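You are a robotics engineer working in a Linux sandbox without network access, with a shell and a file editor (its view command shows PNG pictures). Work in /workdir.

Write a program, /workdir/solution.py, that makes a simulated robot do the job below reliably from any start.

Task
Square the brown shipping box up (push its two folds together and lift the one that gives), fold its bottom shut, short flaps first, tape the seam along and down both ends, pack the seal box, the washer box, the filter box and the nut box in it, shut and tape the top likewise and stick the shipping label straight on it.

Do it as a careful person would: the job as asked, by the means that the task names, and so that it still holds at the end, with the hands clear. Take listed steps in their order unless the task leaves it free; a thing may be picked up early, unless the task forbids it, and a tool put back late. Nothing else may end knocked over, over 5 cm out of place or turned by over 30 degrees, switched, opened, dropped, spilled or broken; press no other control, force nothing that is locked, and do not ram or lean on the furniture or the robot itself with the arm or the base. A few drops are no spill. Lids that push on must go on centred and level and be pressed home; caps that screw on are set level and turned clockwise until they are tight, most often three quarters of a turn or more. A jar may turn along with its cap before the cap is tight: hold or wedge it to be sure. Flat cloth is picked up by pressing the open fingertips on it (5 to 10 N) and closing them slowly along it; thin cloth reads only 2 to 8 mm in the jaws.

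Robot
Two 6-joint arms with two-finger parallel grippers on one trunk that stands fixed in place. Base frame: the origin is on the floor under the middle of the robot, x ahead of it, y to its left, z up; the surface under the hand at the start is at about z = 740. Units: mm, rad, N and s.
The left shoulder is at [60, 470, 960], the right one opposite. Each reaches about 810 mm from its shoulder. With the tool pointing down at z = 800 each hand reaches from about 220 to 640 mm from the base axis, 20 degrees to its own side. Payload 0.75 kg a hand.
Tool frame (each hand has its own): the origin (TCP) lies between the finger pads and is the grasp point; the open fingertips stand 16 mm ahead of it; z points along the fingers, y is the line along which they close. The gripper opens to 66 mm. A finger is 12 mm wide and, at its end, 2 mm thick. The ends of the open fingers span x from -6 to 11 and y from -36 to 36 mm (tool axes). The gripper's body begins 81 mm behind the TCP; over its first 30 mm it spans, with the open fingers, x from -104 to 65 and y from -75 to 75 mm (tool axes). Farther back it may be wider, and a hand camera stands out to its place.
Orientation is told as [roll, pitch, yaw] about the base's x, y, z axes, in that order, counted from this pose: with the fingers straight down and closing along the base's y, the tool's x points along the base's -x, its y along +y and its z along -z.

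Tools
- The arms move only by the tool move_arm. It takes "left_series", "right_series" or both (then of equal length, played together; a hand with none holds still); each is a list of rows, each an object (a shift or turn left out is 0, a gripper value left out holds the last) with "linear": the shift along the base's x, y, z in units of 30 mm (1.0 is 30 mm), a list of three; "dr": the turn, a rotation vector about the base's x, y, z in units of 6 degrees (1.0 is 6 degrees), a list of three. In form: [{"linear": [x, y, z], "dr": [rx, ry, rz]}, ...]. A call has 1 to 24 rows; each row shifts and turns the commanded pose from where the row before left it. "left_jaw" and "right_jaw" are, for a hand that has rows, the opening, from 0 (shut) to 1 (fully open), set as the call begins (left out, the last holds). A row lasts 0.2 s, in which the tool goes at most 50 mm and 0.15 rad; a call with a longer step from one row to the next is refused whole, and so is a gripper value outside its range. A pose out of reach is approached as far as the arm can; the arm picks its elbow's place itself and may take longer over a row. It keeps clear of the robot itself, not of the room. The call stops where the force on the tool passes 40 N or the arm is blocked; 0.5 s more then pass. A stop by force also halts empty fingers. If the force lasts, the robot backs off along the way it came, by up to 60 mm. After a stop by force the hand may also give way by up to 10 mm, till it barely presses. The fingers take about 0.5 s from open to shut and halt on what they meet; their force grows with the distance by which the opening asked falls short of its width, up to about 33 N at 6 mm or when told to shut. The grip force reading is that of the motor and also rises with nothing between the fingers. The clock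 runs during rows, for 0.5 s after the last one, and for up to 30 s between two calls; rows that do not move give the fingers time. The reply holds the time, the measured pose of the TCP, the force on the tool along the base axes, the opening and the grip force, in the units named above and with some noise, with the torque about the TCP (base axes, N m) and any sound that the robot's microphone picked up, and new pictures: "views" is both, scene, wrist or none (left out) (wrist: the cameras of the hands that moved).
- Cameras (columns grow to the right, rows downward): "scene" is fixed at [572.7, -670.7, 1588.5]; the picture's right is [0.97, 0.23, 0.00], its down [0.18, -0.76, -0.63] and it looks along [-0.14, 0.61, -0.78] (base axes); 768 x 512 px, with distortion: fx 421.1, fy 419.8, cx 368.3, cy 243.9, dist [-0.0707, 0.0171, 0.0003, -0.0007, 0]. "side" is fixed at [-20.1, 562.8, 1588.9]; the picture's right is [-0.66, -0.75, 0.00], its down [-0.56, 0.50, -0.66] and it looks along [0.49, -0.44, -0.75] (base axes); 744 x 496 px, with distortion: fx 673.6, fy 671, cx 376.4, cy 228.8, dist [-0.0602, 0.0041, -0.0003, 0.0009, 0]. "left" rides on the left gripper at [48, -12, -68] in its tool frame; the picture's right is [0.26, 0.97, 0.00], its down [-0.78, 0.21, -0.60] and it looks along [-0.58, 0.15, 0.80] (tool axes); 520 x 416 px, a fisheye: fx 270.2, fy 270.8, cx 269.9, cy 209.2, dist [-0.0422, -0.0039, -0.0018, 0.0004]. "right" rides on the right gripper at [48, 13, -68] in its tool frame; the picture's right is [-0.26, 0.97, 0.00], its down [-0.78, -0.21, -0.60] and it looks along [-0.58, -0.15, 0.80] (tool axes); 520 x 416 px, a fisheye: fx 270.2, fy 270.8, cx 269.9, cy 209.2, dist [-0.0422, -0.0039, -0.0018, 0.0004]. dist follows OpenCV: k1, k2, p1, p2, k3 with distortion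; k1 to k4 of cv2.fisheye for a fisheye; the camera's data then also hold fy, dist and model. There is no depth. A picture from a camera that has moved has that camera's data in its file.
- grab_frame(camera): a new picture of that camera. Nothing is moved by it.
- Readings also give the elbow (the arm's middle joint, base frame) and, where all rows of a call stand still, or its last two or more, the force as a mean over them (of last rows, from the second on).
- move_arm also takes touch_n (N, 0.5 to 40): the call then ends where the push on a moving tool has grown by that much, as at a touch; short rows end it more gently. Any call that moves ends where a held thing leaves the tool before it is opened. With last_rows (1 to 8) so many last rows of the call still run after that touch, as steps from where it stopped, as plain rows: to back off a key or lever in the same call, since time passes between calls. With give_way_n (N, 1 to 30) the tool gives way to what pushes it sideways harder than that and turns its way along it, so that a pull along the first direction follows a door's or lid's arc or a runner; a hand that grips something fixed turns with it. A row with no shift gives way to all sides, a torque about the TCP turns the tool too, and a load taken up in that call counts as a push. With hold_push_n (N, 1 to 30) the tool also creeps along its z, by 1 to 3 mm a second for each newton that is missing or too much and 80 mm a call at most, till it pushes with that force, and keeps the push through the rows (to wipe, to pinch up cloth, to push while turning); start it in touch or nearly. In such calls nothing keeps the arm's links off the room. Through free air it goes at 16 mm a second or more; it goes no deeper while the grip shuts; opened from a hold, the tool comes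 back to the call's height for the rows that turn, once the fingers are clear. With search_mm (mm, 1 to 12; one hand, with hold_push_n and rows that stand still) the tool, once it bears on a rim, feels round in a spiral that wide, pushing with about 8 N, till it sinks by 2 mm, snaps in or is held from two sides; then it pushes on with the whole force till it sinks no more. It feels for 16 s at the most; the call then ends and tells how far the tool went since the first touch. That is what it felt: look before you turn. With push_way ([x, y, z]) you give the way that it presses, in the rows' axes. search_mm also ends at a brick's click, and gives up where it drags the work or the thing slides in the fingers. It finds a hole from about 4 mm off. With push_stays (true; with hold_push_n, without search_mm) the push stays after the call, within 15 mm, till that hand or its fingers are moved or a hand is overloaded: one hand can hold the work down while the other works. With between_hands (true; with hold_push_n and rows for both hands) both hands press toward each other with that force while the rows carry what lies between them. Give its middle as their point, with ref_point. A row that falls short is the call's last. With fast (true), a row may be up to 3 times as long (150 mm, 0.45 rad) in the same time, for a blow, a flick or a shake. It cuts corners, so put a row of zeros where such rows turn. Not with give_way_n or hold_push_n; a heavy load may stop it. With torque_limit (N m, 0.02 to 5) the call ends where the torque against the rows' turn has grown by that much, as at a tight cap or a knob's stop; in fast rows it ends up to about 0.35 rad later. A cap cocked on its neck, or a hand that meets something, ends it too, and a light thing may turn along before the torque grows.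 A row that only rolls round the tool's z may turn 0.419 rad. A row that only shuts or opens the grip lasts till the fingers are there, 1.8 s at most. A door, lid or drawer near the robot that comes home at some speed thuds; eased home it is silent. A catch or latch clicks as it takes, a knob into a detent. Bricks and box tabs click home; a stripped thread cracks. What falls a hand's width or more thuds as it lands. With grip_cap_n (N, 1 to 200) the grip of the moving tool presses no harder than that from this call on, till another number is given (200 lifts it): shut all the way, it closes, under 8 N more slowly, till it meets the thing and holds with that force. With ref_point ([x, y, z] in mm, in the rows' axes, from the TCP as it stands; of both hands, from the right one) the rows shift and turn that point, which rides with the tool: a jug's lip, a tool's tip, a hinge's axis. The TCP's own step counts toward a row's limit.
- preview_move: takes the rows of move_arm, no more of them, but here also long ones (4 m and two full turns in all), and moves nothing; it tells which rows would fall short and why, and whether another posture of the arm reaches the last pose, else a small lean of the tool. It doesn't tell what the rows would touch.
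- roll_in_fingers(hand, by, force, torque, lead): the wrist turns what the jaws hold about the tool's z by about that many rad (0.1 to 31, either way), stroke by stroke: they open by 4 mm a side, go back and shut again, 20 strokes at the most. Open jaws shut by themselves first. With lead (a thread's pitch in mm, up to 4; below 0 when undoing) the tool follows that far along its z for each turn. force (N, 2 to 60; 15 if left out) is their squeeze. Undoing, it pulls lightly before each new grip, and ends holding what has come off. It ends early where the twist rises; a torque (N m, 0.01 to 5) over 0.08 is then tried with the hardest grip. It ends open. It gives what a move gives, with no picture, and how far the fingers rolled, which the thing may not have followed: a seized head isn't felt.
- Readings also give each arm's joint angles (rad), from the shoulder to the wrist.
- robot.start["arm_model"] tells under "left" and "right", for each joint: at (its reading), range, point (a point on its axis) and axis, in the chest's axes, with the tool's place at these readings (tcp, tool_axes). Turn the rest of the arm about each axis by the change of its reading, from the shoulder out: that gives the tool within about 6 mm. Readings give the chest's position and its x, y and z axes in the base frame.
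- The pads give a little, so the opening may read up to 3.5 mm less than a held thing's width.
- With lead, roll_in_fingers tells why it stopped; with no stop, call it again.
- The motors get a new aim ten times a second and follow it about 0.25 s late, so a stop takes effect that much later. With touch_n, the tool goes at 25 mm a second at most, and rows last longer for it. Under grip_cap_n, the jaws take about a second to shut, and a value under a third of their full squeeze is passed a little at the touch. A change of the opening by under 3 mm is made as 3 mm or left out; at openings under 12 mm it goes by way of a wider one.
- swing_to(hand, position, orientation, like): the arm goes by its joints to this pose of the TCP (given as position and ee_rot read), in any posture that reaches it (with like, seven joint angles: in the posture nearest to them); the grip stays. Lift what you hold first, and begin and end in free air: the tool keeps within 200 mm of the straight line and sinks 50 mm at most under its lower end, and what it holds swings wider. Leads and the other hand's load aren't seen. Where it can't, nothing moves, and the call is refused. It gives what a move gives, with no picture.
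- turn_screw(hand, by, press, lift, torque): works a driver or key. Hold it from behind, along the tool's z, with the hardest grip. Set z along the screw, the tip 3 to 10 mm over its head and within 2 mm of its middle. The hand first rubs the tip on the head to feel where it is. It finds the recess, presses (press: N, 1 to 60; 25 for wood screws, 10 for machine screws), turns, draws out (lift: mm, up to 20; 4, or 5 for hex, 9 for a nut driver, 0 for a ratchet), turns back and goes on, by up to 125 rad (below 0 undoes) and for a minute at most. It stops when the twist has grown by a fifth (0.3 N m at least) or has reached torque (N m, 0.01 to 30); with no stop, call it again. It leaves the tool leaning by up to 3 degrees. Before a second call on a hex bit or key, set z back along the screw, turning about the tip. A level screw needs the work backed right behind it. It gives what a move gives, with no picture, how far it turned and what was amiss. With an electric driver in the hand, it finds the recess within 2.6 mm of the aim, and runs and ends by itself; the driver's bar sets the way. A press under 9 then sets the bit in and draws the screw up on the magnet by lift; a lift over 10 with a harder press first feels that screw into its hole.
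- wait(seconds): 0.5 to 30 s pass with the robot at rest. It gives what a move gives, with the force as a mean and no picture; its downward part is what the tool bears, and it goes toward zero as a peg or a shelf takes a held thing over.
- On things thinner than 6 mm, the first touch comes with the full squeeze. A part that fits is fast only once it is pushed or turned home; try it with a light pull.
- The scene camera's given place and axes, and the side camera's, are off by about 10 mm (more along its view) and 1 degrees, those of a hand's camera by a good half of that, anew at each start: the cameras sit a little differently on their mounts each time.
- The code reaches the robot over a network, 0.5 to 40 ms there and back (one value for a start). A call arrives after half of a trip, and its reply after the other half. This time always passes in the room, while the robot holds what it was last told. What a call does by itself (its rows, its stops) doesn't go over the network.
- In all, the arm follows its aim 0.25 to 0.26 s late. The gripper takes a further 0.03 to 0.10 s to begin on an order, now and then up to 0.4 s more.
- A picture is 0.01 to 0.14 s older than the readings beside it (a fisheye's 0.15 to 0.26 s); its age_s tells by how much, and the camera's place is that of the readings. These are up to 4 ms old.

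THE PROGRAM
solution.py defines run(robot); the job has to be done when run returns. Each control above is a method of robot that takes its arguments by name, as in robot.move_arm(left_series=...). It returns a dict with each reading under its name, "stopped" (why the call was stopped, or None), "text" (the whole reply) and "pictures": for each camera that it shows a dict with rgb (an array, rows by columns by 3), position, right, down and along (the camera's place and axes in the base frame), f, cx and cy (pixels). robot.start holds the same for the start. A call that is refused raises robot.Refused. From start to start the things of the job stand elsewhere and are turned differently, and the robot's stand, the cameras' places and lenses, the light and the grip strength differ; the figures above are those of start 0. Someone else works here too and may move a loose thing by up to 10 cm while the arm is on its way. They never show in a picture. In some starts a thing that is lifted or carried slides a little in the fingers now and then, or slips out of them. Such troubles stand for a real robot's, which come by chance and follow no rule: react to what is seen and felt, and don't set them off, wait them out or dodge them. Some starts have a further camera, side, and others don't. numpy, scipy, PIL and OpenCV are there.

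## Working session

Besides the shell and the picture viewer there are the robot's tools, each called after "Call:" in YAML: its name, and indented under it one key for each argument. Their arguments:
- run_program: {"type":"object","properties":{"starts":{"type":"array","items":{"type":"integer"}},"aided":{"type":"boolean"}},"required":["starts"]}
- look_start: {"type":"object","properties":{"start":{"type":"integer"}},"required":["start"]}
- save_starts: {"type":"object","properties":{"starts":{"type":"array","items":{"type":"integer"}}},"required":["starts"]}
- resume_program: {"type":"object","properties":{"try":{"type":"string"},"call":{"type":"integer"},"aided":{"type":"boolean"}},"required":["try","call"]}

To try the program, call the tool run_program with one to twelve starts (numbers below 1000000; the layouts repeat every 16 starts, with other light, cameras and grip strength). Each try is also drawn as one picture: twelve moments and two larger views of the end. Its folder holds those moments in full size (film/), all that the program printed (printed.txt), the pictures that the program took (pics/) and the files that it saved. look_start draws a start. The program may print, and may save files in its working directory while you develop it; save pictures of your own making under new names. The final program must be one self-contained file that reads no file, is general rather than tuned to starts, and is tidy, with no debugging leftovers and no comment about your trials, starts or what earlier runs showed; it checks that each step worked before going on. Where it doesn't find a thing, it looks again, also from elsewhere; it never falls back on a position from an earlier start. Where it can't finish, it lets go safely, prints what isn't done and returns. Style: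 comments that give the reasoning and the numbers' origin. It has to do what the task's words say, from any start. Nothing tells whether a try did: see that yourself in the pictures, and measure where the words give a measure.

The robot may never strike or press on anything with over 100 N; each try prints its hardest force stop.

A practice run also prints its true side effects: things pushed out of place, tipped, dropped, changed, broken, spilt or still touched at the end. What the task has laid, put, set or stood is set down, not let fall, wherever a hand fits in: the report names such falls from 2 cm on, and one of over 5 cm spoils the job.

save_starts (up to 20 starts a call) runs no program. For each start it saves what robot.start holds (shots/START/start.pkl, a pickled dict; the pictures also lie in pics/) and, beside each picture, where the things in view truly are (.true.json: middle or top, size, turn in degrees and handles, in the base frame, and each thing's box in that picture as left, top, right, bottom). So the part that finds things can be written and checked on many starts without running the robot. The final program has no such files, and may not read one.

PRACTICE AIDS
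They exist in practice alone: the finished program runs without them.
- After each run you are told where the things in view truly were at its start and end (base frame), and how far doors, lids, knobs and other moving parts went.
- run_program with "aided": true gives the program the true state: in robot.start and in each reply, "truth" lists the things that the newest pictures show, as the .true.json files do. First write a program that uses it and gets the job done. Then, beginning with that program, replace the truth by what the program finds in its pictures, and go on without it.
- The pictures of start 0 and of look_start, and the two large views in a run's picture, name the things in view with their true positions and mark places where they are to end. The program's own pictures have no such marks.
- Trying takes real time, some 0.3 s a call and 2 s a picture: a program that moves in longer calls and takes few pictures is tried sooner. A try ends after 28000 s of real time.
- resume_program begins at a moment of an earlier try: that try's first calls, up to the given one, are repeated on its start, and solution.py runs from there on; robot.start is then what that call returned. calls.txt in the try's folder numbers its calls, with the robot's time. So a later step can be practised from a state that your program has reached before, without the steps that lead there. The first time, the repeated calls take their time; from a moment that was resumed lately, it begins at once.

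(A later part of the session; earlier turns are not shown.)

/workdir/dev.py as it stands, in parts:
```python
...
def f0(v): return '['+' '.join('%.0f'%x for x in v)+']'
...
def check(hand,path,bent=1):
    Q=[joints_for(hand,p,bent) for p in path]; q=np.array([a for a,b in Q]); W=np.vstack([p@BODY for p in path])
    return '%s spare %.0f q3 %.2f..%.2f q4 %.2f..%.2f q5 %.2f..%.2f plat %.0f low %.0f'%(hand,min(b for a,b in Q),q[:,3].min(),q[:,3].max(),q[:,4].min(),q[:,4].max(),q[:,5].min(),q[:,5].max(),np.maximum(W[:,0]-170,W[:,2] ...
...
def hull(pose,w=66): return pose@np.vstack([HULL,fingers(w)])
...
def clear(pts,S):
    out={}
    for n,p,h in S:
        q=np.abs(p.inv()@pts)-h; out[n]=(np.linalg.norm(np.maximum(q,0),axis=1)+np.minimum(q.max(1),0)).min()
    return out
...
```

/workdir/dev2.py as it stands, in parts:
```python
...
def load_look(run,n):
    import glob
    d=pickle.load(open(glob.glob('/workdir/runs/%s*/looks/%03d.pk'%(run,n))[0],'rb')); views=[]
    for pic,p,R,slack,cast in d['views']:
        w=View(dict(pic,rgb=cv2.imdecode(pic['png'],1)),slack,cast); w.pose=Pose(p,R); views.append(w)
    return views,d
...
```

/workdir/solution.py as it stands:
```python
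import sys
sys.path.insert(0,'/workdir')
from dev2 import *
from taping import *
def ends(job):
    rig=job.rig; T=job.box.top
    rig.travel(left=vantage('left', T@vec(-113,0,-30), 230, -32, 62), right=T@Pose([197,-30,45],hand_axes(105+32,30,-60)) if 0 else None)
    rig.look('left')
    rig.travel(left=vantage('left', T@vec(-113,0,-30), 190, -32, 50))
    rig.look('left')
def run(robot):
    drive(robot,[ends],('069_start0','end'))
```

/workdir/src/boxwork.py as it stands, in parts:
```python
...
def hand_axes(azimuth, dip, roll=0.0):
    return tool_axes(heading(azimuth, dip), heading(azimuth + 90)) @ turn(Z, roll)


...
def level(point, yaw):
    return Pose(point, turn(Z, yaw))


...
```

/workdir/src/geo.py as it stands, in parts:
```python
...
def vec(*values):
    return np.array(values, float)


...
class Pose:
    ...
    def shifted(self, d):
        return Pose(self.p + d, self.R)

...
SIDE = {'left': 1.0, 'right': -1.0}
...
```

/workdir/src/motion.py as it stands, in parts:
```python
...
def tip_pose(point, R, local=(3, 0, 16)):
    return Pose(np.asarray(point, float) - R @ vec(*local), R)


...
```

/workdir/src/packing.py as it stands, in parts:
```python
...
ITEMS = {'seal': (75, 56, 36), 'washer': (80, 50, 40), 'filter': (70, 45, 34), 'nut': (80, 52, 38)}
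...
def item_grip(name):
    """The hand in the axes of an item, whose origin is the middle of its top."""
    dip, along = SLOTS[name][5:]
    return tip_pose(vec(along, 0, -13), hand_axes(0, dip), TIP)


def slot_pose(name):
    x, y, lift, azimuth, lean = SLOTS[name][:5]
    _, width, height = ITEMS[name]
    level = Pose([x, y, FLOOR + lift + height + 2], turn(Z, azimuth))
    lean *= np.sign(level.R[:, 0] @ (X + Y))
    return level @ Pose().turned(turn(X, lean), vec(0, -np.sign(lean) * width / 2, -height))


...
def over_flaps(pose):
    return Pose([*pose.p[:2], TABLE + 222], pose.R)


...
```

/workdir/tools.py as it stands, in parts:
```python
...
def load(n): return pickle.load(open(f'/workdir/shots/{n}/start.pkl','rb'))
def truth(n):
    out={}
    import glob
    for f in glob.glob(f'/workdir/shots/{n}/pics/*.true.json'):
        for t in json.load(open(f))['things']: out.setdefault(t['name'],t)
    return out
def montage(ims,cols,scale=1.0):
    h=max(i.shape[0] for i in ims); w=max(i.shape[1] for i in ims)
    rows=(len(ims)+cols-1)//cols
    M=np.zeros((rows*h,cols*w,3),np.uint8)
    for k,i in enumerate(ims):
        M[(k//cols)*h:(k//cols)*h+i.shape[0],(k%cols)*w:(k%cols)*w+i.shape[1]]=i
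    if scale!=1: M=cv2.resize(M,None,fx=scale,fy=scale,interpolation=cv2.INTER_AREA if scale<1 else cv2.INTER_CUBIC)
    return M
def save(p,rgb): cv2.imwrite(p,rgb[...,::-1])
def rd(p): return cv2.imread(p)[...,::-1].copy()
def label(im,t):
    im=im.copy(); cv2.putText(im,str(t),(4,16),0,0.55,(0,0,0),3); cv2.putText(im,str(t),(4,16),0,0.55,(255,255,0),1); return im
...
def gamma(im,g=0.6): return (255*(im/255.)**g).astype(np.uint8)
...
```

```bash
cd /workdir && ls runs | tail -25 | tr '\n' ' '; ls runs/051* runs/056*| head -30; for r in 051 052 056 064; do echo "=== $r"; cat runs/${r}_*/log.txt 2>/dev/null | cut -c1-170 | tail -32; done
```

```text
048_start4 049_start4 050_start4 051_start4 052_start4 053_start4 054_start4 055_start4 056_start4 057_start4 058_start4 059_start4 060_start4 061_start4 062_start4 063_start4 064_start4 065_start1 065_start10 065_start4 066_start0 067_start0 068_start0 069_start0 070_start0 runs/051_start4:
calls.txt
film
film.png
log.txt
moves.pkl
pics
printed.txt
solution.py
turned.pkl

runs/056_start4:
calls.txt
film
film.png
log.txt
moves.pkl
packed.pkl
pics
placed.pkl
printed.txt
short.pkl
solution.py
=== 051
   truebox [389.7 -5.0 866.1] L [-0.88, 0.47, -0.0] az 152.0 H [-0.0, -0.0, -1.0] n 7 res 0.4 sh 90 bb=90 fb=90 lb=90 rb=90
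near l @[1 87 -31] e[0 0 0] F[-11 0 4] r @[-0 -84 -31] e[0 0 0] F[-2 -3 4]
   truebox [389.7 -4.9 866.2] L [-0.88, 0.47, 0.0] az 152.2 H [-0.0, 0.0, -1.0] n 10 res 0.7 sh 90 bb=90 fb=90 lb=90 rb=90 bt=1
s 0.00 l @[-2 76 -31] e[8 27 -3] F[10 10 -4] r @[2 -81 -30] e[2 -7 -7] F[-1 -14 -2]
   truebox [389.7 -5.4 866.2] L [-0.88, 0.47, 0.0] az 152.2 H [-0.0, 0.0, -1.0] n 10 res 0.7 sh 90 bb=90 fb=90 lb=90 rb=90 bt=1
       {'left': '[2 3 1]', 'right': '[-2 2 0]'}
s 0.00 l @[-1 77 2] e[8 26 -6] F[11 7 -6] r @[1 -81 0] e[2 -8 -11] F[3 -2 -10]
   truebox [389.5 -5.7 898.2] L [-0.88, 0.47, -0.0] az 151.8 H [0.01, 0.02, -1.0] n 10 res 0.5 sh 90 bb=90 fb=90 lb=90 rb=90 bt=1
       {'left': '[1 3 3]', 'right': '[-1 2 5]'}
s 0.25 l @[-16 71 40] e[8 25 -5] F[11 8 -5] r @[-14 -87 40] e[3 -6 -8] F[3 -1 -7]
   truebox [355.8 7.3 930.0] L [-0.63, 0.37, -0.68] az 149.8 H [0.58, -0.35, -0.73] n 10 res 0.6 sh 90 bb=90 fb=90 lb=90 rb=90 bt=1
       {'left': '[0 1 -0]', 'right': '[-1 -1 -0]'}
s 0.50 l @[-21 65 38] e[9 23 -7] F[9 7 -5] r @[-26 -90 41] e[-2 -6 -7] F[2 -3 -6]
   truebox [338.5 14.3 910.0] L [-0.05, 0.03, -1.0] az 149.3 H [0.82, -0.56, -0.06] n 10 res 0.7 sh 90 bb=90 fb=90 lb=90 rb=90 bt=1
       {'left': '[-1 2 2]', 'right': '[4 -1 -1]'}
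s 0.75 l @[-16 68 37] e[9 22 0] F[-9 7 2] r @[-17 -87 30] e[-1 -7 -9] F[-2 -11 3]
   truebox [352.9 10.9 881.8] L [0.6, -0.32, -0.74] az -27.9 H [0.58, -0.47, 0.67] n 10 res 0.6 sh 90 bb=90 fb=90 lb=90 rb=90 bt=1
       {'left': '[0 4 -6]', 'right': '[1 -1 1]'}
s 1.00 l @[-1 78 -14] e[7 25 -0] F[-9 7 3] r @[3 -78 -16] e[2 -8 -10] F[-3 -13 3]
   truebox [389.4 1.1 823.0] L [0.86, -0.51, -0.06] az -30.8 H [-0.01, -0.12, 0.99] n 11 res 0.6 sh 90 bb=90 fb=90 lb=90 rb=90 bt=1
       {'left': '[1 2 -1]', 'right': '[-3 -1 1]'}
s 1.00 l @[1 83 -47] e[9 29 -2] F[-11 9 3] r @[5 -74 -38] e[5 -4 -2] F[-1 -15 10]
   truebox [394.1 1.2 794.9] L [0.85, -0.53, -0.0] az -31.7 H [-0.02, -0.03, 1.0] n 11 res 0.7 sh 90 bb=90 fb=90 lb=90 rb=90 bt=1
       {'left': '[-1 -3 1]', 'right': '[-5 -6 -8]'}
off l @[-4 98 -50] e[-3 -1 -3] F[10 -0 -5] r @[-1 -103 -51] e[-1 -3 -4] F[0 3 -0]
   truebox [385.0 -5.1 792.4] L [0.87, -0.5, -0.0] az -30.1 H [0.0, -0.0, 1.0] n 11 res 0.8 sh 90 bb=90 fb=90 lb=90 rb=90 bt=1
   truebox [385.0 -5.1 792.2] L [0.87, -0.5, -0.0] az -30.0 H [0.0, -0.0, 1.0] n 10 res 0.7 sh 90 bb=90 fb=90 bt=1
=== 052
grip l t566 [549 463 848] e [1.3 -6.2 1.1] 1.1 F [-7 -2 2] w12.7 q5 0.97
   >> stops so far: 3, the hardest at 51 N
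up l t568 [538 480 965] e [1.5 1.2 -6.9] 0.9 F [0 -0 -7] w12.2 q5 1.37
   >> stops so far: 3, the hardest at 51 N
   STOP stopped in row 8 (left hand): the force on the tool passed its limit at 40 N (the readings are from after the stop); the commanded pose is now the measured one
in l t576 [395 43 847] e [0.0 0.0 0.0] 0.0 F [-2 4 3] w12.0 q5 1.21
   >> stops so far: 4, the hardest at 51 N
   >> stopped in row 8 (left hand): the force on the tool passed its limit at 40 N (the readings are from after the stop); the commanded pose is now the measured one
('[-204 755 -82]', 0)
   truebox [351.4 143.5 799.0] L [0.99, -0.14, 0.0] az -7.8 H [0.01, 0.09, 1.0] n 10 res 0.8 sh 90 bb=90 fb=90 lb=90 bt=-79 ft=-14
('[-204 755 -82]', 0, 157.0)
nut box left spare 188 q3 0.03..0.03 q4 0.75..0.75 q5 -0.37..-0.37 plat 238 low 847
   STOP stopped in row 4 (left hand): the force on the tool passed its limit at 40 N (the readings are from after the stop); the commanded pose is now the measured one
   STOP stopped in row 9 (left hand): the force on the tool passed its limit at 40 N (the readings are from after the stop); the commanded pose is now the measured one
at l t587 [519 385 866] e [0.0 0.0 0.0] 0.0 F [-4 2 5] w66.0 q5 0.77
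   >> stops so far: 6, the hardest at 51 N
   >> stopped in row 9 (left hand): the force on the tool passed its limit at 40 N (the readings are from after the stop); the commanded pose is now the measured one
grip l t592 [521 390 867] e [1.7 5.2 1.2] 0.4 F [-1 2 6] w29.3 q5 0.77
   >> stops so far: 6, the hardest at 51 N
   STOP stopped in row 4 (left hand): the held thing left the tool; the commanded pose is now the measured one
up l t593 [497 391 930] e [0.0 0.0 0.0] 0.0 F [-1 2 0] w12.5 q5 1.09
   >> stops so far: 6, the hardest at 51 N
   >> stopped in row 4 (left hand): the held thing left the tool; the commanded pose is now the measured one
   STOP stopped in row 4 (left hand): the force on the tool passed its limit at 40 N (the readings are from after the stop); the commanded pose is now the measured one
   STOP stopped in row 10 (left hand): the force on the tool passed its limit at 40 N (the readings are from after the stop); the commanded pose is now the measured one
in l t602 [378 -6 884] e [0.0 0.0 0.0] 0.0 F [-0 3 3] w11.7 q5 0.99
   >> stops so far: 8, the hardest at 51 N
   >> stopped in row 10 (left hand): the force on the tool passed its limit at 40 N (the readings are from after the stop); the commanded pose is now the measured one
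('[-190 655 -80]', 0)
   truebox [305.2 132.3 836.2] L [0.78, -0.43, -0.44] az -28.8 H [0.4, -0.19, 0.9] n 10 res 0.7 sh 90 bb=90 fb=90 lb=90 bt=-78 ft=-12 lt=9
('[-190 655 -80]', 0, 161.0)
   truebox [308.4 194.6 832.5] L [0.96, -0.28, -0.0] az -16.2 H [0.21, 0.73, 0.65] n 10 res 0.7 sh 90 bb=90 fb=90 lb=90 ft=-14 lt=9
=== 056
   box [401 21 792] az -30.1 H [0.0, 0.0, 1.0] sh 90 bb=90 fb=90 bt=-45 ft=-45
   box [401 21 792] az -30.0 H [0.0, -0.0, 1.0] sh 90 fb=90 lb=90 bt=-45 ft=-45
[('seal', '[21 -29 -81]', 5, 90)]
   box [406 18 792] az -30.9 H [0.0, 0.0, 1.0] sh 90 bb=90 rb=90 bt=-44 ft=-45
[('seal', '[22 -35 -81]', 5, 90), ('washer', '[-4 43 -79]', 3, 180)]
   box [406 18 792] az -31.0 H [-0.0, 0.0, 1.0] sh 90 fb=90 rb=90 bt=-44 ft=-45
[('seal', '[26 -36 -81]', 6, 88), ('washer', '[-3 42 -79]', 3, 181), ('filter', '[-39 -29 -81]', 0, 90)]
   box [406 18 792] az -31.0 H [-0.0, 0.0, 1.0] sh 90 bb=90 fb=90 bt=-44 ft=-45
[('seal', '[26 -36 -81]', 6, 88), ('washer', '[-3 42 -79]', 3, 181), ('filter', '[-39 -29 -81]', 0, 90), ('nut', '[-6 -29 -45]', 1, 89)]
   box [406 18 792] az -31.0 H [-0.0, 0.0, 1.0] sh 90 bb=90 fb=90 bt=-44 ft=-45
pinched l e[-0 1 -1] F[4 -1 -0] r e[-2 -4 -0] F[0 -0 -0]
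   box [406 18 792] az -30.8 H [-0.0, 0.0, 1.0] sh 90 bb=90 lb=90 rb=90 bt=-45
   box [397 -26 792] az -32.1 H [-0.0, -0.0, 1.0] sh 90 bb=90 rb=90 bt=-44 ft=-45
deep l e[16 2 12] F[7 -4 8] r e[-15 14 3] F[-9 -0 6]
   box [398 -26 792] az -31.8 H [0.0, 0.0, 1.0] sh 90 bb=90 fb=90 lb=90 rb=90 lt=153 rt=144
   box [398 -26 792] az -31.9 H [0.0, -0.0, 1.0] sh 90 lb=90 rb=90 bt=-44 ft=-45 lt=84 rt=79
=== 064
   box [386 -10 792] az -27.2 H [-0.0, -0.0, 1.0] sh 91 bt=90 ft=90 lt=92 rt=90
at r t841 [401 -487 828] e [0.1 -0.1 0.1] 0.1 F [-2 4 4] w29.7 q5 1.38
     ('[259 -362 -24]', -90.0, 0, [820.0, 822.0])
shut r t844 [402 -488 832] e [1.3 -0.8 4.3] 1.3 F [-1 3 8] w0.0 q5 1.41
     ('[259 -361 -18]', -90.0, 0, [821.0, 833.0])
up r t848 [380 -486 957] e [0.8 0.6 -0.0] 0.4 F [4 -3 -4] w0.0 q5 1.47
     ('[233 -378 78]', -87.0, 37, [888.0, 958.0])
over r t861 [323 -54 916] e [0.2 0.8 0.5] 0.2 F [-2 -7 3] w0.0 q5 0.98
     ('[7 -37 37]', -116.0, 36, [847.0, 916.0])
50 r t864 [321 -53 897] e [0.0 0.2 0.1] 0.0 F [-1 -6 4] w0.0 q5 1.02
     ('[9 -35 25]', -118.0, 27, [844.0, 897.0])
20 r t866 [310 -48 867] e [0.0 0.1 0.0] 0.1 F [0 -5 4] w0.0 q5 1.08
     ('[2 -35 11]', -120.0, 9, [844.0, 867.0])
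open r t869 [310 -47 867] e [0.1 1.0 -0.2] 0.6 F [-0 -6 3] w12.0 q5 1.08
     ('[1 -36 8]', -120.0, 7, [844.0, 861.0])
out r t872 [292 -76 872] e [-0.6 -2.5 0.4] 0.3 F [2 6 -6] w12.0 q5 1.12
     ('[0 -35 1]', -120.0, 2, [844.0, 847.0])
out r t875 [271 -132 928] e [1.0 -2.3 1.8] 0.5 F [2 6 -5] w12.0 q5 1.09
     ('[0 -35 1]', -120.0, 2, [844.0, 847.0])
```

```bash
cd /workdir && for r in 051 052 064; do echo "=== $r"; cat runs/${r}_start4/solution.py | cut -c1-220; done; cat shots/0/pics/000_scene.true.json | python3 -c "
import json,sys
for t in json.load(sys.stdin)['things']:
    if 'flap' not in t['name'] and 'wall' not in t['name']: print(t)"
```

```text
=== 051
import sys
sys.path.insert(0,'/workdir')
from exp4 import *
def run(robot):
    rig=DRig(robot); S=load_state(rig,'050_start4','returned')
    B=true_box(rig); T=true_top(B); B=Pose(B.p,T.R); lag=lagger(rig,B)
    W=B.R[:,1]
    rig.travel(left=pivot(B,'left',0,-50).shifted(120*Z),right=pivot(B,'right',0,-60).shifted(170*Z),jaws={'left':0,'right':0})
    rig.move(**{h:pivot(B,h,0,-40) for h in HANDS})
    rig.reach(**{h:pivot(B,h,0,-6) for h in HANDS}); lag('near')
    trim={h:np.zeros(3) for h in HANDS}
    def go(frames,F=9,step=12):
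        rig.move(**{h:[rig.loaded(h,pivot(b,h,s),(-SIDE[h]*F*W,TIP)).shifted(trim[h]) for b,s in frames] for h in HANDS},step=step)
        b,s=frames[-1]
        e={h:pivot(b,h,s)@TIP-rig.pose(h)@TIP for h in HANDS}; common=(e['left']+e['right'])@W/2
        for h in HANDS: trim[h]+=0.6*(e[h]-W*(e[h]@W)+common*W)
        lag('s %.2f'%s); P('      ',{h:f0(B.R.T@e[h]) for h in HANDS})
    go([(B,0)],9,6)
    robot.grab_frame(camera='side')
    off=lambda s:vec(-25*np.sin(np.pi*s),0,np.interp(s,[0,.2,.7,1],[35,70,70,15]))
    for a,b in ((0,0),(0,.25),(.25,.5),(.5,.75),(.75,1)):
        go([(B.shifted(off(s)),s) for s in np.linspace(a,b,5)[1:]]); robot.grab_frame(camera='side')
    E=B.shifted((60-73.5-3)*Z)
    go([(E,1)],9,6)
    rig.move(**{h:pivot(E,h,1,-20) for h in HANDS},step=6); lag('off')
    rig.move(**{h:pivot(E,h,1,-50).shifted(60*Z) for h in HANDS}); true_box(rig)
    save_state(rig,'turned')
=== 052
import sys
sys.path.insert(0,'/workdir')
from exp4 import *
def run(robot):
    rig=DRig(robot); S=load_state(rig,'051_start4','turned')
    B=true_box(rig); T=true_top(B); lag=lagger(rig,T)
    at=lambda a:{h:splay(T,h,a)[0] for h in HANDS}
    rig.move(**{h:rig.aim[h].shifted(110*Z) for h in HANDS})
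    rig.travel(**{h:p.shifted(70*Z+SIDE[h]*20*T.R[:,1]) for h,p in at(-12).items()})
    rig.reach(**{h:p.shifted(40*Z) for h,p in at(-12).items()})
    rig.reach(**at(-12),step=10); lag('in')
    def go(a,b):
        rig.move(**{h:[rig.loaded(h,splay(T,h,x)[0],(-splay(T,h,x)[1]*np.interp(x,[-5,15],[0,8]),TIP)) for x in np.linspace(a,b,4)[1:]] for h in HANDS},step=8); lag(b)
    for a,b in ((-12,10),(10,30),(30,55),(55,80)): go(a,b)
    robot.grab_frame(camera='side')
    rig.move(**{h:[at(a)[h] for a in (70,50,30)] for h in HANDS},step=12); lag('back')
    rig.move(**{h:p.shifted(60*Z) for h,p in at(10).items()})
    B=true_box(rig); T=true_top(B)
    save_state(rig,'splayed')
    rig.move(right=rig.aim['right'].shifted(vec(-20,-170,40)))
    I=things(rig.reply)
    for name,(sx,sy) in zip(('seal box','washer box','filter box','nut box'),((1,-1),(1,1),(-1,1),(-1,-1))):
        t=I[name]; h=t['size'][2]; G,S=slot_pose(T,sx,sy,h)
        opts=[Pose(t['centre'],turn(Z,t['yaw']+k)) for k in (0,180)]
        K=max(opts,key=lambda k:min(joints_for('left',k@G)[1],60)-20*abs(joints_for('left',k@G)[0][5]))
        P(name,check('left',[K@G]))
        rig.travel(left=(K@G).shifted(120*Z),jaws={'left':66})
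        rig.reach(left=(K@G).shifted(25*Z),within=1.5); rig.reach(left=K@G,step=8); st(rig,'at',['left'])
        rig.move(jaws={'left':0},rest=4,grip_cap_n=14); st(rig,'grip',['left'])
        rig.move(left=(K@G).shifted(190*Z),step=25); st(rig,'up',['left'])
        rig.travel(left=(S@G).shifted(185*Z))
        rig.reach(left=(S@G).shifted(60*Z),step=20); rig.reach(left=S@G,step=8); st(rig,'in',['left'])
        robot.grab_frame(camera='side'); rig.reply=robot.wait(seconds=.5); t=things(rig.reply).get(name); P(t and (f0(T.inv()@vec(*t['centre'])),t['tilt']))
        rig.move(jaws={'left':rig.width('left')+9},rest=3)
        rig.move(left=(S@G).shifted(130*Z),step=20)
        true_box(rig); t=things(rig.reply).get(name); P(t and (f0(T.inv()@vec(*t['centre'])),t['tilt'],t['yaw']))
    rig.travel(left=rig.aim['left'].shifted(vec(0,200,50))); true_box(rig)
    save_state(rig,'packed')
=== 064
import sys
sys.path.insert(0,'/workdir')
from exp5 import *
def run(robot):
    rig=DRig(robot); load_state(rig,'061_start4','taped'); rig.anchor(*HANDS)
    T,A=true_state(rig); Lb=Pose([450,-450,821]); G=label_grip(22,55,-46,-26)
    def see(tag,cams=('scene','side')):
        for c in cams: robot.grab_frame(camera=c)
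        rig.reply=robot.wait(seconds=0.5); t=things(rig.reply).get('shipping label'); st(rig,tag,['right']); P('    ',t and (f0(T.inv()@vec(*t['centre'])),t['yaw'],t['tilt'],t['foot_top_z']))
    p=(Lb@G).shifted(4*Z); back=p@Pose([0,0,-45])
    rig.move(right=rig.aim['right'].shifted(60*Z))
    rig.travel(right=back.shifted(90*Z),left=look_pose('left',T@vec(0,-30,0),200,-70,90),jaws={'right':30})
    rig.reach(right=back)
    rig.reach(right=p,step=10); see('at',())
    rig.move(jaws={'right':0},rest=4); see('shut',())
    rig.move(right=[p.shifted(vec(0,0,45)),p.shifted(vec(-20,0,130))],step=12); see('up',('scene',))
    at=lambda x,z:T@Pose([x,-33,z])@G
    rig.travel(right=at(14,105)); rig.reach(right=at(14,70)); see('over',('left','scene','side'))
    save_state(rig,'over',T=(T.p,T.R))
    rig.reach(right=at(13,50),step=6); see('50',('left',))
    rig.reach(right=at(2,20),step=6); see('20',('left',))
    save_state(rig,'down',T=(T.p,T.R))
    rig.move(jaws={'right':12},rest=3); see('open',('left',))
    rig.move(right=at(2,20).shifted(T.R@vec(-5,-30,5)),step=6); see('out',('left',))
    rig.move(right=at(2,20).shifted(T.R@vec(0,-90,60)),step=12); see('out',('left','scene','side'))
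    save_state(rig,'laid',T=(T.p,T.R))
{'name': 'brown shipping box', 'centre': [438.0, 69.0, 742.0], 'size': [220.0, 101.0, 4.0], 'yaw': -101.0, 'tilt': 0, 'foot_top_z': [740.0, 743.0]}
{'name': 'seal box', 'centre': [442.0, 400.0, 764.0], 'size': [75.0, 56.0, 36.0], 'yaw': -44.0, 'tilt': 0, 'foot_top_z': [746.0, 782.0], 'box': [396, 133, 425, 160]}
{'name': 'brown shipping box inside', 'top': [394.0, 78.0, 818.0], 'size': [208.0, 138.0], 'yaw': -101.0}
{'name': 'washer box', 'centre': [513.0, 470.0, 766.0], 'size': [80.0, 50.0, 40.0], 'yaw': -49.0, 'tilt': 0, 'foot_top_z': [746.0, 786.0], 'box': [423, 123, 451, 150]}
{'name': 'filter box', 'centre': [533.0, 307.0, 763.0], 'size': [70.0, 45.0, 34.0], 'yaw': -47.0, 'tilt': 0, 'foot_top_z': [746.0, 780.0], 'box': [422, 157, 449, 183]}
{'name': 'nut box', 'centre': [604.0, 377.0, 765.0], 'size': [80.0, 52.0, 38.0], 'yaw': -43.0, 'tilt': 0, 'foot_top_z': [746.0, 784.0], 'box': [446, 145, 478, 174]}
{'name': 'shipping label', 'centre': [439.0, -465.0, 821.0], 'size': [76.0, 114.0, 0.0], 'yaw': -94.0, 'tilt': 0, 'foot_top_z': [820.0, 822.0], 'box': [287, 386, 363, 447]}
{'name': 'order board', 'centre': [519.0, 392.0, 743.0], 'size': [200.0, 300.0, 6.0], 'yaw': -136.0, 'tilt': 0, 'foot_top_z': [740.0, 746.0], 'box': [382, 123, 490, 198]}
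```

```bash
cd /workdir && ./py - <<'EOF'
from dev2 import *
from tools import *
ims=[]
for n in (8,9,10):
    v,d=load_look('067',n)
    ims+=[gamma(w.rgb,0.85) for w in v]
save('tmp/v.png',montage(ims,2,1.25))
import glob
S={}
for f in sorted(glob.glob('shots/*')):
    n=int(f.split('/')[-1]); T=truth(n)
    print(n,[(k[:3],f0(T[k]['centre'][:2]),T[k]['yaw']) for k in ('seal box','washer box','filter box','nut box','order board','shipping label') if k in T])
    for k in T:
        if k in ('seal box','washer box','filter box','nut box','shipping label'): S.setdefault(k,set()).add(tuple(T[k]['size']))
print(S)
EOF
```

```text
0 [('sea', '[442 400]', -44.0), ('was', '[513 470]', -49.0), ('fil', '[533 307]', -47.0), ('nut', '[604 377]', -43.0), ('ord', '[519 392]', -136.0), ('shi', '[439 -465]', -94.0)]
1 [('sea', '[445 306]', -10.0), ('was', '[465 404]', -15.0), ('fil', '[572 279]', -13.0), ('nut', '[593 377]', -9.0), ('ord', '[514 342]', -102.0), ('shi', '[464 -464]', -89.0)]
10 [('sea', '[672 292]', 104.0), ('was', '[575 271]', 99.0), ('fil', '[644 419]', 101.0), ('nut', '[547 398]', 105.0), ('shi', '[485 -515]', -88.0)]
11 [('sea', '[567 466]', 180.0), ('was', '[563 366]', 175.0), ('fil', '[437 471]', 177.0), ('nut', '[433 371]', -179.0), ('ord', '[505 418]', 88.0), ('shi', '[499 -413]', -86.0)]
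12 [('sea', '[556 424]', -174.0), ('was', '[564 324]', -179.0), ('fil', '[427 415]', -177.0), ('nut', '[434 315]', -173.0), ('shi', '[450 -400]', -90.0)]
13 [('sea', '[405 257]', 10.0), ('was', '[391 356]', 5.0), ('fil', '[534 276]', 7.0), ('nut', '[520 375]', 11.0), ('ord', '[458 315]', -82.0), ('shi', '[503 -499]', -86.0)]
14 [('sea', '[412 472]', -116.0), ('was', '[500 424]', -121.0), ('fil', '[351 357]', -119.0), ('nut', '[439 310]', -115.0), ('shi', '[450 -400]', -90.0)]
15 [('sea', '[621 311]', -173.0), ('was', '[629 211]', -178.0), ('fil', '[491 300]', -176.0), ('nut', '[499 200]', -172.0), ('shi', '[486 -560]', -93.0)]
2 [('sea', '[535 318]', -86.0), ('was', '[635 322]', -91.0), ('fil', '[539 188]', -89.0), ('nut', '[639 192]', -85.0), ('shi', '[487 -555]', -87.0)]
3 [('sea', '[622 430]', 164.0), ('was', '[592 334]', 159.0), ('fil', '[499 470]', 161.0), ('nut', '[468 375]', 165.0), ('shi', '[482 -448]', -96.0)]
4 [('sea', '[631 421]', 150.0), ('was', '[579 336]', 145.0), ('fil', '[521 489]', 147.0), ('nut', '[468 405]', 151.0), ('shi', '[450 -450]', -90.0)]
5 [('sea', '[603 293]', 103.0), ('was', '[504 275]', 98.0), ('fil', '[578 421]', 100.0), ('nut', '[480 403]', 104.0), ('ord', '[542 343]', 11.0), ('shi', '[486 -518]', -92.0)]
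6 [('sea', '[540 552]', -175.0), ('was', '[544 452]', 180.0), ('fil', '[410 546]', -178.0), ('nut', '[415 446]', -174.0), ('shi', '[475 -368]', -90.0)]
7 [('sea', '[434 447]', 92.0), ('was', '[334 447]', 87.0), ('fil', '[434 577]', 89.0), ('nut', '[334 577]', 93.0), ('ord', '[384 507]', 0.0), ('shi', '[459 -371]', -88.0)]
8 [('sea', '[633 361]', 133.0), ('was', '[557 296]', 128.0), ('fil', '[548 460]', 130.0), ('nut', '[472 394]', 134.0), ('shi', '[543 -457]', -87.0)]
9 [('sea', '[623 387]', -154.0), ('was', '[664 296]', -159.0), ('fil', '[504 334]', -157.0), ('nut', '[545 242]', -153.0), ('shi', '[488 -503]', -93.0)]
{'seal box': {(75.0, 56.0, 36.0)}, 'washer box': {(80.0, 50.0, 40.0)}, 'filter box': {(70.0, 45.0, 34.0)}, 'nut box': {(80.0, 52.0, 38.0)}, 'shipping label': {(76.0, 114.0, 0.0)}}
```

View /workdir/tmp/v.png

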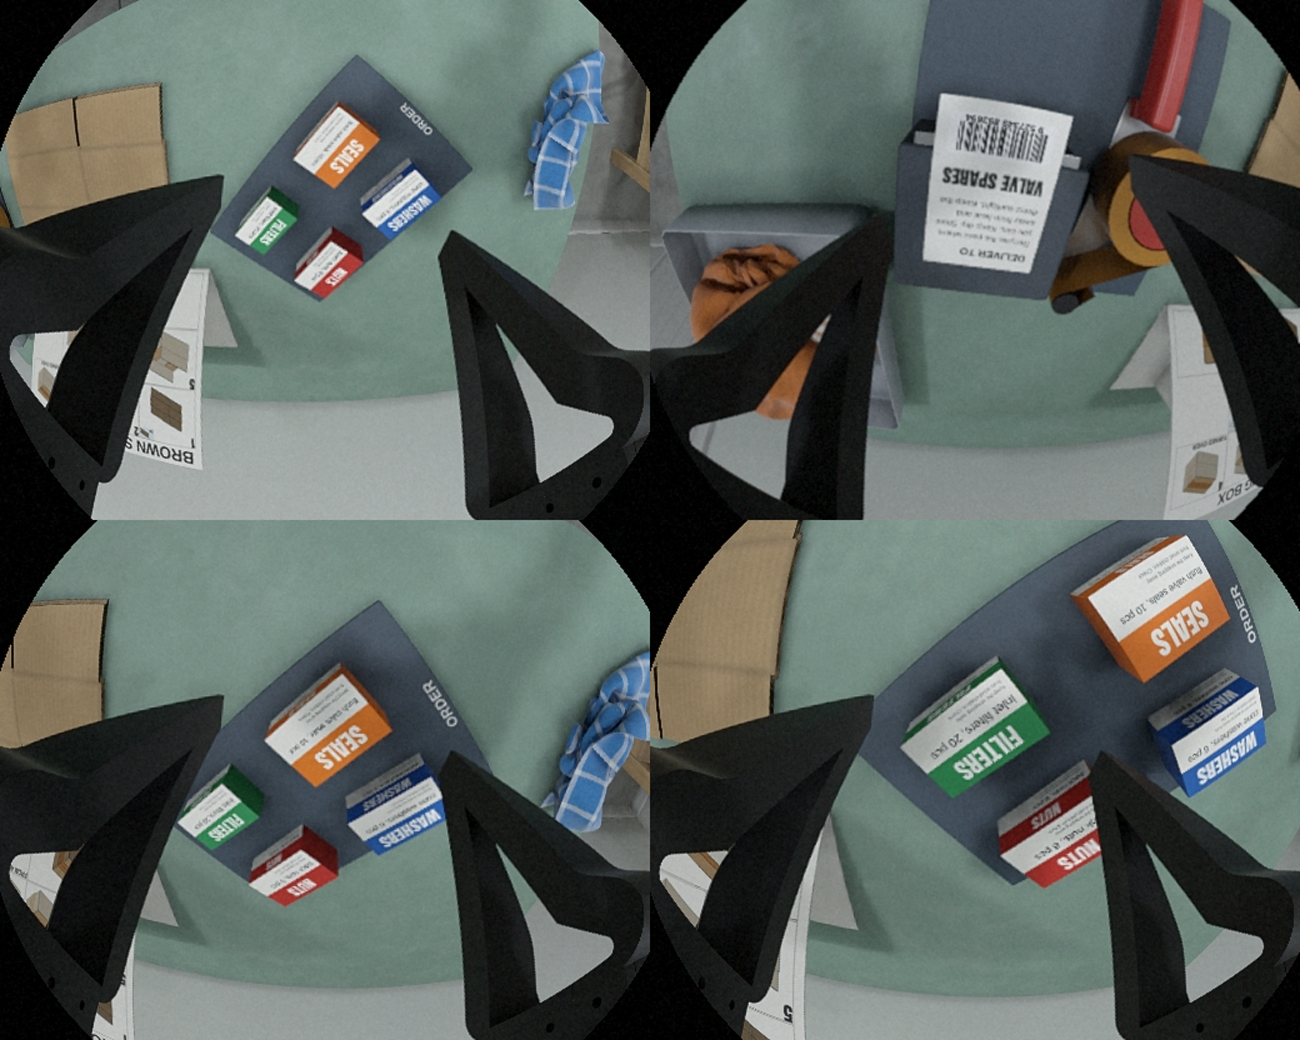

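```bash
cd /workdir && ./py - <<'EOF'
from dev2 import *
from tools import *
import glob
v,d=load_look('067',10); w=v[0]
for nm,(x,y) in dict(orange=(1160,660),orange_end=(1110,640),green=(1020,735),green_end=(1020,700),red=(1050,875),red_side=(1020,825),blue=(1205,790),blue_side=(1170,735),white=(1110,600),white_shade=(1200,690),board=(980,640),board_sh=(1100,720),table=(900,600),finger=(800,760)).items():
    u,vv=int((x-650)/1.25),int((y-520)/1.25); print(nm,w.image[vv,u].round(),'%.2f %.2f'%(w.red[vv,u],w.blue[vv,u]),'%.2f'%w.known[vv,u])
v,d=load_look('067',8); w=v[0]
u,vv=int(555/1.25),int(175/1.25); print('cloth',w.image[vv,u].round(),'%.2f %.2f'%(w.red[vv,u],w.blue[vv,u]))
w=v[1]
for nm,(x,y) in dict(label=(1000,110),label2=(935,240),feeder=(915,200),mat=(1000,50),strip=(925,135),tub=(760,225),roll=(1140,200),roll_side=(1110,220),handle=(1165,60),hub=(1160,225)).items():
    u,vv=int((x-650)/1.25),int(y/1.25); print(nm,w.image[vv,u].round(),'%.2f %.2f'%(w.red[vv,u],w.blue[vv,u]))
from packing import *
for sp in ((380,-45),(415,-45),(395,-28),(400,10),(400,25),(385,20)):
    T=level([*sp,845.5],-32)
    print(sp,[check('left',[T@slot_pose(n)@item_grip(n),over_flaps(T@slot_pose(n)@item_grip(n))])[5:16] for n in ITEMS])
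EOF
```

```text
orange [172.  88.  36.] 0.68 -0.87 1.00
orange_end [91. 41. 21.] 0.77 -0.64 1.00
green [ 50. 101.  70.] -0.60 -0.42 1.00
green_end [190. 193. 190.] 0.03 -0.09 1.00
red [151.  41.  36.] 1.25 -0.19 1.00
red_side [64. 13. 12.] 1.33 -0.14 1.00
blue [105. 131. 128.] -0.17 -0.10 1.00
blue_side [ 8. 25. 58.] -0.73 0.66 1.00
white [206. 210. 207.] 0.03 -0.09 1.00
white_shade [55. 58. 58.] -0.01 -0.07 0.52
board [61. 71. 81.] -0.10 0.04 1.00
board_sh [40. 50. 59.] -0.15 0.07 1.00
table [107. 132. 122.] -0.16 -0.15 1.00
finger [22. 22. 22.] 0.03 -0.09 0.00
cloth [ 47. 102. 161.] -0.66 0.36
label [173. 177. 178.] 0.02 -0.07
label2 [191. 193. 195.] 0.03 -0.06
feeder [40. 46. 52.] -0.08 0.05
mat [61. 72. 84.] -0.11 0.06
strip [ 92.  98. 100.] -0.02 -0.05
tub [79. 87. 93.] -0.04 -0.01
roll [37. 32. 31.] 0.19 -0.08
roll_side [112.  79.  38.] 0.38 -0.74
handle [86. 20. 16.] 1.33 -0.22
hub [27. 28. 28.] 0.02 -0.07
(380, -45) ['spare -22 q', 'spare 3 q3 ', 'spare -15 q', 'spare -22 q']
(415, -45) ['spare -41 q', 'spare -13 q', 'spare -34 q', 'spare -41 q']
(395, -28) ['spare -17 q', 'spare 11 q3', 'spare -10 q', 'spare -17 q']
(400, 10) ['spare 9 q3 ', 'spare 39 q3', 'spare 16 q3', 'spare 9 q3 ']
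(400, 25) ['spare 20 q3', 'spare 51 q3', 'spare 28 q3', 'spare 20 q3']
(385, 20) ['spare 25 q3', 'spare 55 q3', 'spare 33 q3', 'spare 25 q3']
```

```bash
cd /workdir && cat > tmp/a.py <<'EOF'
from dev2 import *
from tools import *
from packing import *
def items(n):
    T=truth(n); return [(k[:3],level(T[k]['centre'],T[k]['yaw']),vec(*T[k]['size'])/2) for k in ('seal box','washer box','filter box','nut box')]
def gunc(n):
    T=truth(n); return vec(*T['shipping label']['centre'])-vec(40,-135,0)
def pivot(h,s,sq=0,l0=180,dip=17,az=-90):
    R=hand_axes(az,dip,l0+180*s) if h=='left' else hand_axes(102,12,250-180*s)
    return tip_pose(vec(0,SIDE[h]*(HALF_W+1-sq),-30),R,TIP)
off=lambda s:vec(-25*np.sin(np.pi*s),0,np.interp(s,[0,.2,.7,1],[35,70,70,15]))
if __name__=='__main__':
  for l0,dip,az in ((180,17,-90),(150,17,-90),(120,17,-90),(150,25,-90),(150,25,-80),(150,25,-100)):
    print(l0,dip,az)
    for sp in ((380,-45),(415,-45),(415,-27)):
        B=level([*sp,866.2],-32)
        fr=[(B,0,-40),(B,0,0)]+[(B.shifted(off(s)),s,0) for s in np.linspace(0,1,9)]+[(B.shifted(-16*Z),1,0),(B.shifted(-16*Z),1,-20)]
        path=[b@pivot('left',s,q,l0,dip,az) for b,s,q in fr]
        H=np.vstack([hull(p,0) for p in path])
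        print('  ',sp,check('left',path),[ (n,round(min(clear(H,items(n)).values()))) for n in (2,15,9,13,10,5)])
EOF
./py tmp/a.py; ./py - <<'EOF'
from tools import *
ims=[label(cv2.resize(rd(f'shots/{n}/pics/000_scene.png'),None,fx=.6,fy=.6,interpolation=cv2.INTER_AREA),n) for n in (2,15,9,13,10,7)]
save('tmp/v.png',montage(ims,3))
EOF
```

```text
180 17 -90
   (380, -45) left spare 55 q3 1.26..1.31 q4 1.44..1.51 q5 -2.14..1.07 plat 211 low 762 [(2, -16), (15, -19), (9, -10), (13, 24), (10, 19), (5, 9)]
   (415, -45) left spare 23 q3 1.25..1.28 q4 1.50..1.58 q5 -2.00..1.20 plat 246 low 762 [(2, -16), (15, -10), (9, -8), (13, 28), (10, 0), (5, 24)]
   (415, -27) left spare 30 q3 1.23..1.27 q4 1.51..1.59 q5 -2.05..1.15 plat 246 low 762 [(2, -16), (15, -15), (9, -14), (13, 10), (10, -10), (5, 15)]
150 17 -90
   (380, -45) left spare 54 q3 1.26..1.31 q4 1.44..1.51 q5 -1.61..1.59 plat 209 low 765 [(2, 6), (15, -19), (9, -5), (13, 13), (10, 39), (5, -2)]
   (415, -45) left spare 23 q3 1.25..1.28 q4 1.49..1.58 q5 -1.47..1.72 plat 244 low 765 [(2, -12), (15, -17), (9, -9), (13, 16), (10, 6), (5, 2)]
   (415, -27) left spare 31 q3 1.23..1.27 q4 1.51..1.59 q5 -1.52..1.67 plat 244 low 765 [(2, -9), (15, -16), (9, -15), (13, 3), (10, 3), (5, -5)]
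120 17 -90
   (380, -45) left spare 53 q3 1.26..1.31 q4 1.44..1.50 q5 -1.08..2.12 plat 212 low 778 [(2, 9), (15, 17), (9, 39), (13, 21), (10, 60), (5, 28)]
   (415, -45) left spare 22 q3 1.25..1.28 q4 1.49..1.58 q5 -0.94..2.24 plat 247 low 778 [(2, 9), (15, 11), (9, 22), (13, 28), (10, 51), (5, 15)]
   (415, -27) left spare 30 q3 1.23..1.27 q4 1.51..1.59 q5 -0.99..2.19 plat 247 low 778 [(2, 2), (15, 12), (9, 20), (13, 26), (10, 48), (5, 12)]
150 25 -90
   (380, -45) left spare 58 q3 1.15..1.18 q4 1.36..1.43 q5 -1.55..1.66 plat 207 low 785 [(2, 19), (15, 1), (9, 13), (13, 28), (10, 43), (5, 16)]
   (415, -45) left spare 27 q3 1.12..1.15 q4 1.45..1.52 q5 -1.43..1.77 plat 242 low 785 [(2, 5), (15, 1), (9, 3), (13, 31), (10, 18), (5, 20)]
   (415, -27) left spare 35 q3 1.11..1.15 q4 1.45..1.52 q5 -1.48..1.73 plat 242 low 785 [(2, 5), (15, 1), (9, 1), (13, 21), (10, 16), (5, 9)]
150 25 -80
   (380, -45) left spare 92 q3 1.26..1.31 q4 1.18..1.25 q5 -1.62..1.61 plat 190 low 785 [(2, 43), (15, 1), (9, 25), (13, 24), (10, 72), (5, 13)]
   (415, -45) left spare 61 q3 1.21..1.25 q4 1.24..1.31 q5 -1.52..1.70 plat 225 low 785 [(2, 14), (15, 1), (9, 8), (13, 24), (10, 39), (5, 12)]
   (415, -27) left spare 69 q3 1.20..1.25 q4 1.26..1.33 q5 -1.56..1.66 plat 225 low 785 [(2, 15), (15, 1), (9, 4), (13, 16), (10, 37), (5, 3)]
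150 25 -100
   (380, -45) left spare 24 q3 1.07..1.11 q4 1.57..1.64 q5 -1.47..1.74 plat 223 low 785 [(2, 5), (15, 1), (9, 7), (13, 40), (10, 22), (5, 27)]
   (415, -45) left spare -6 q3 1.11..1.13 q4 1.67..1.80 q5 -1.22..2.00 plat 258 low 785 [(2, 5), (15, 7), (9, 13), (13, 43), (10, 21), (5, 31)]
   (415, -27) left spare 2 q3 1.08..1.10 q4 1.67..1.78 q5 -1.32..1.85 plat 258 low 785 [(2, 5), (15, 3), (9, 5), (13, 32), (10, 10), (5, 20)]
```

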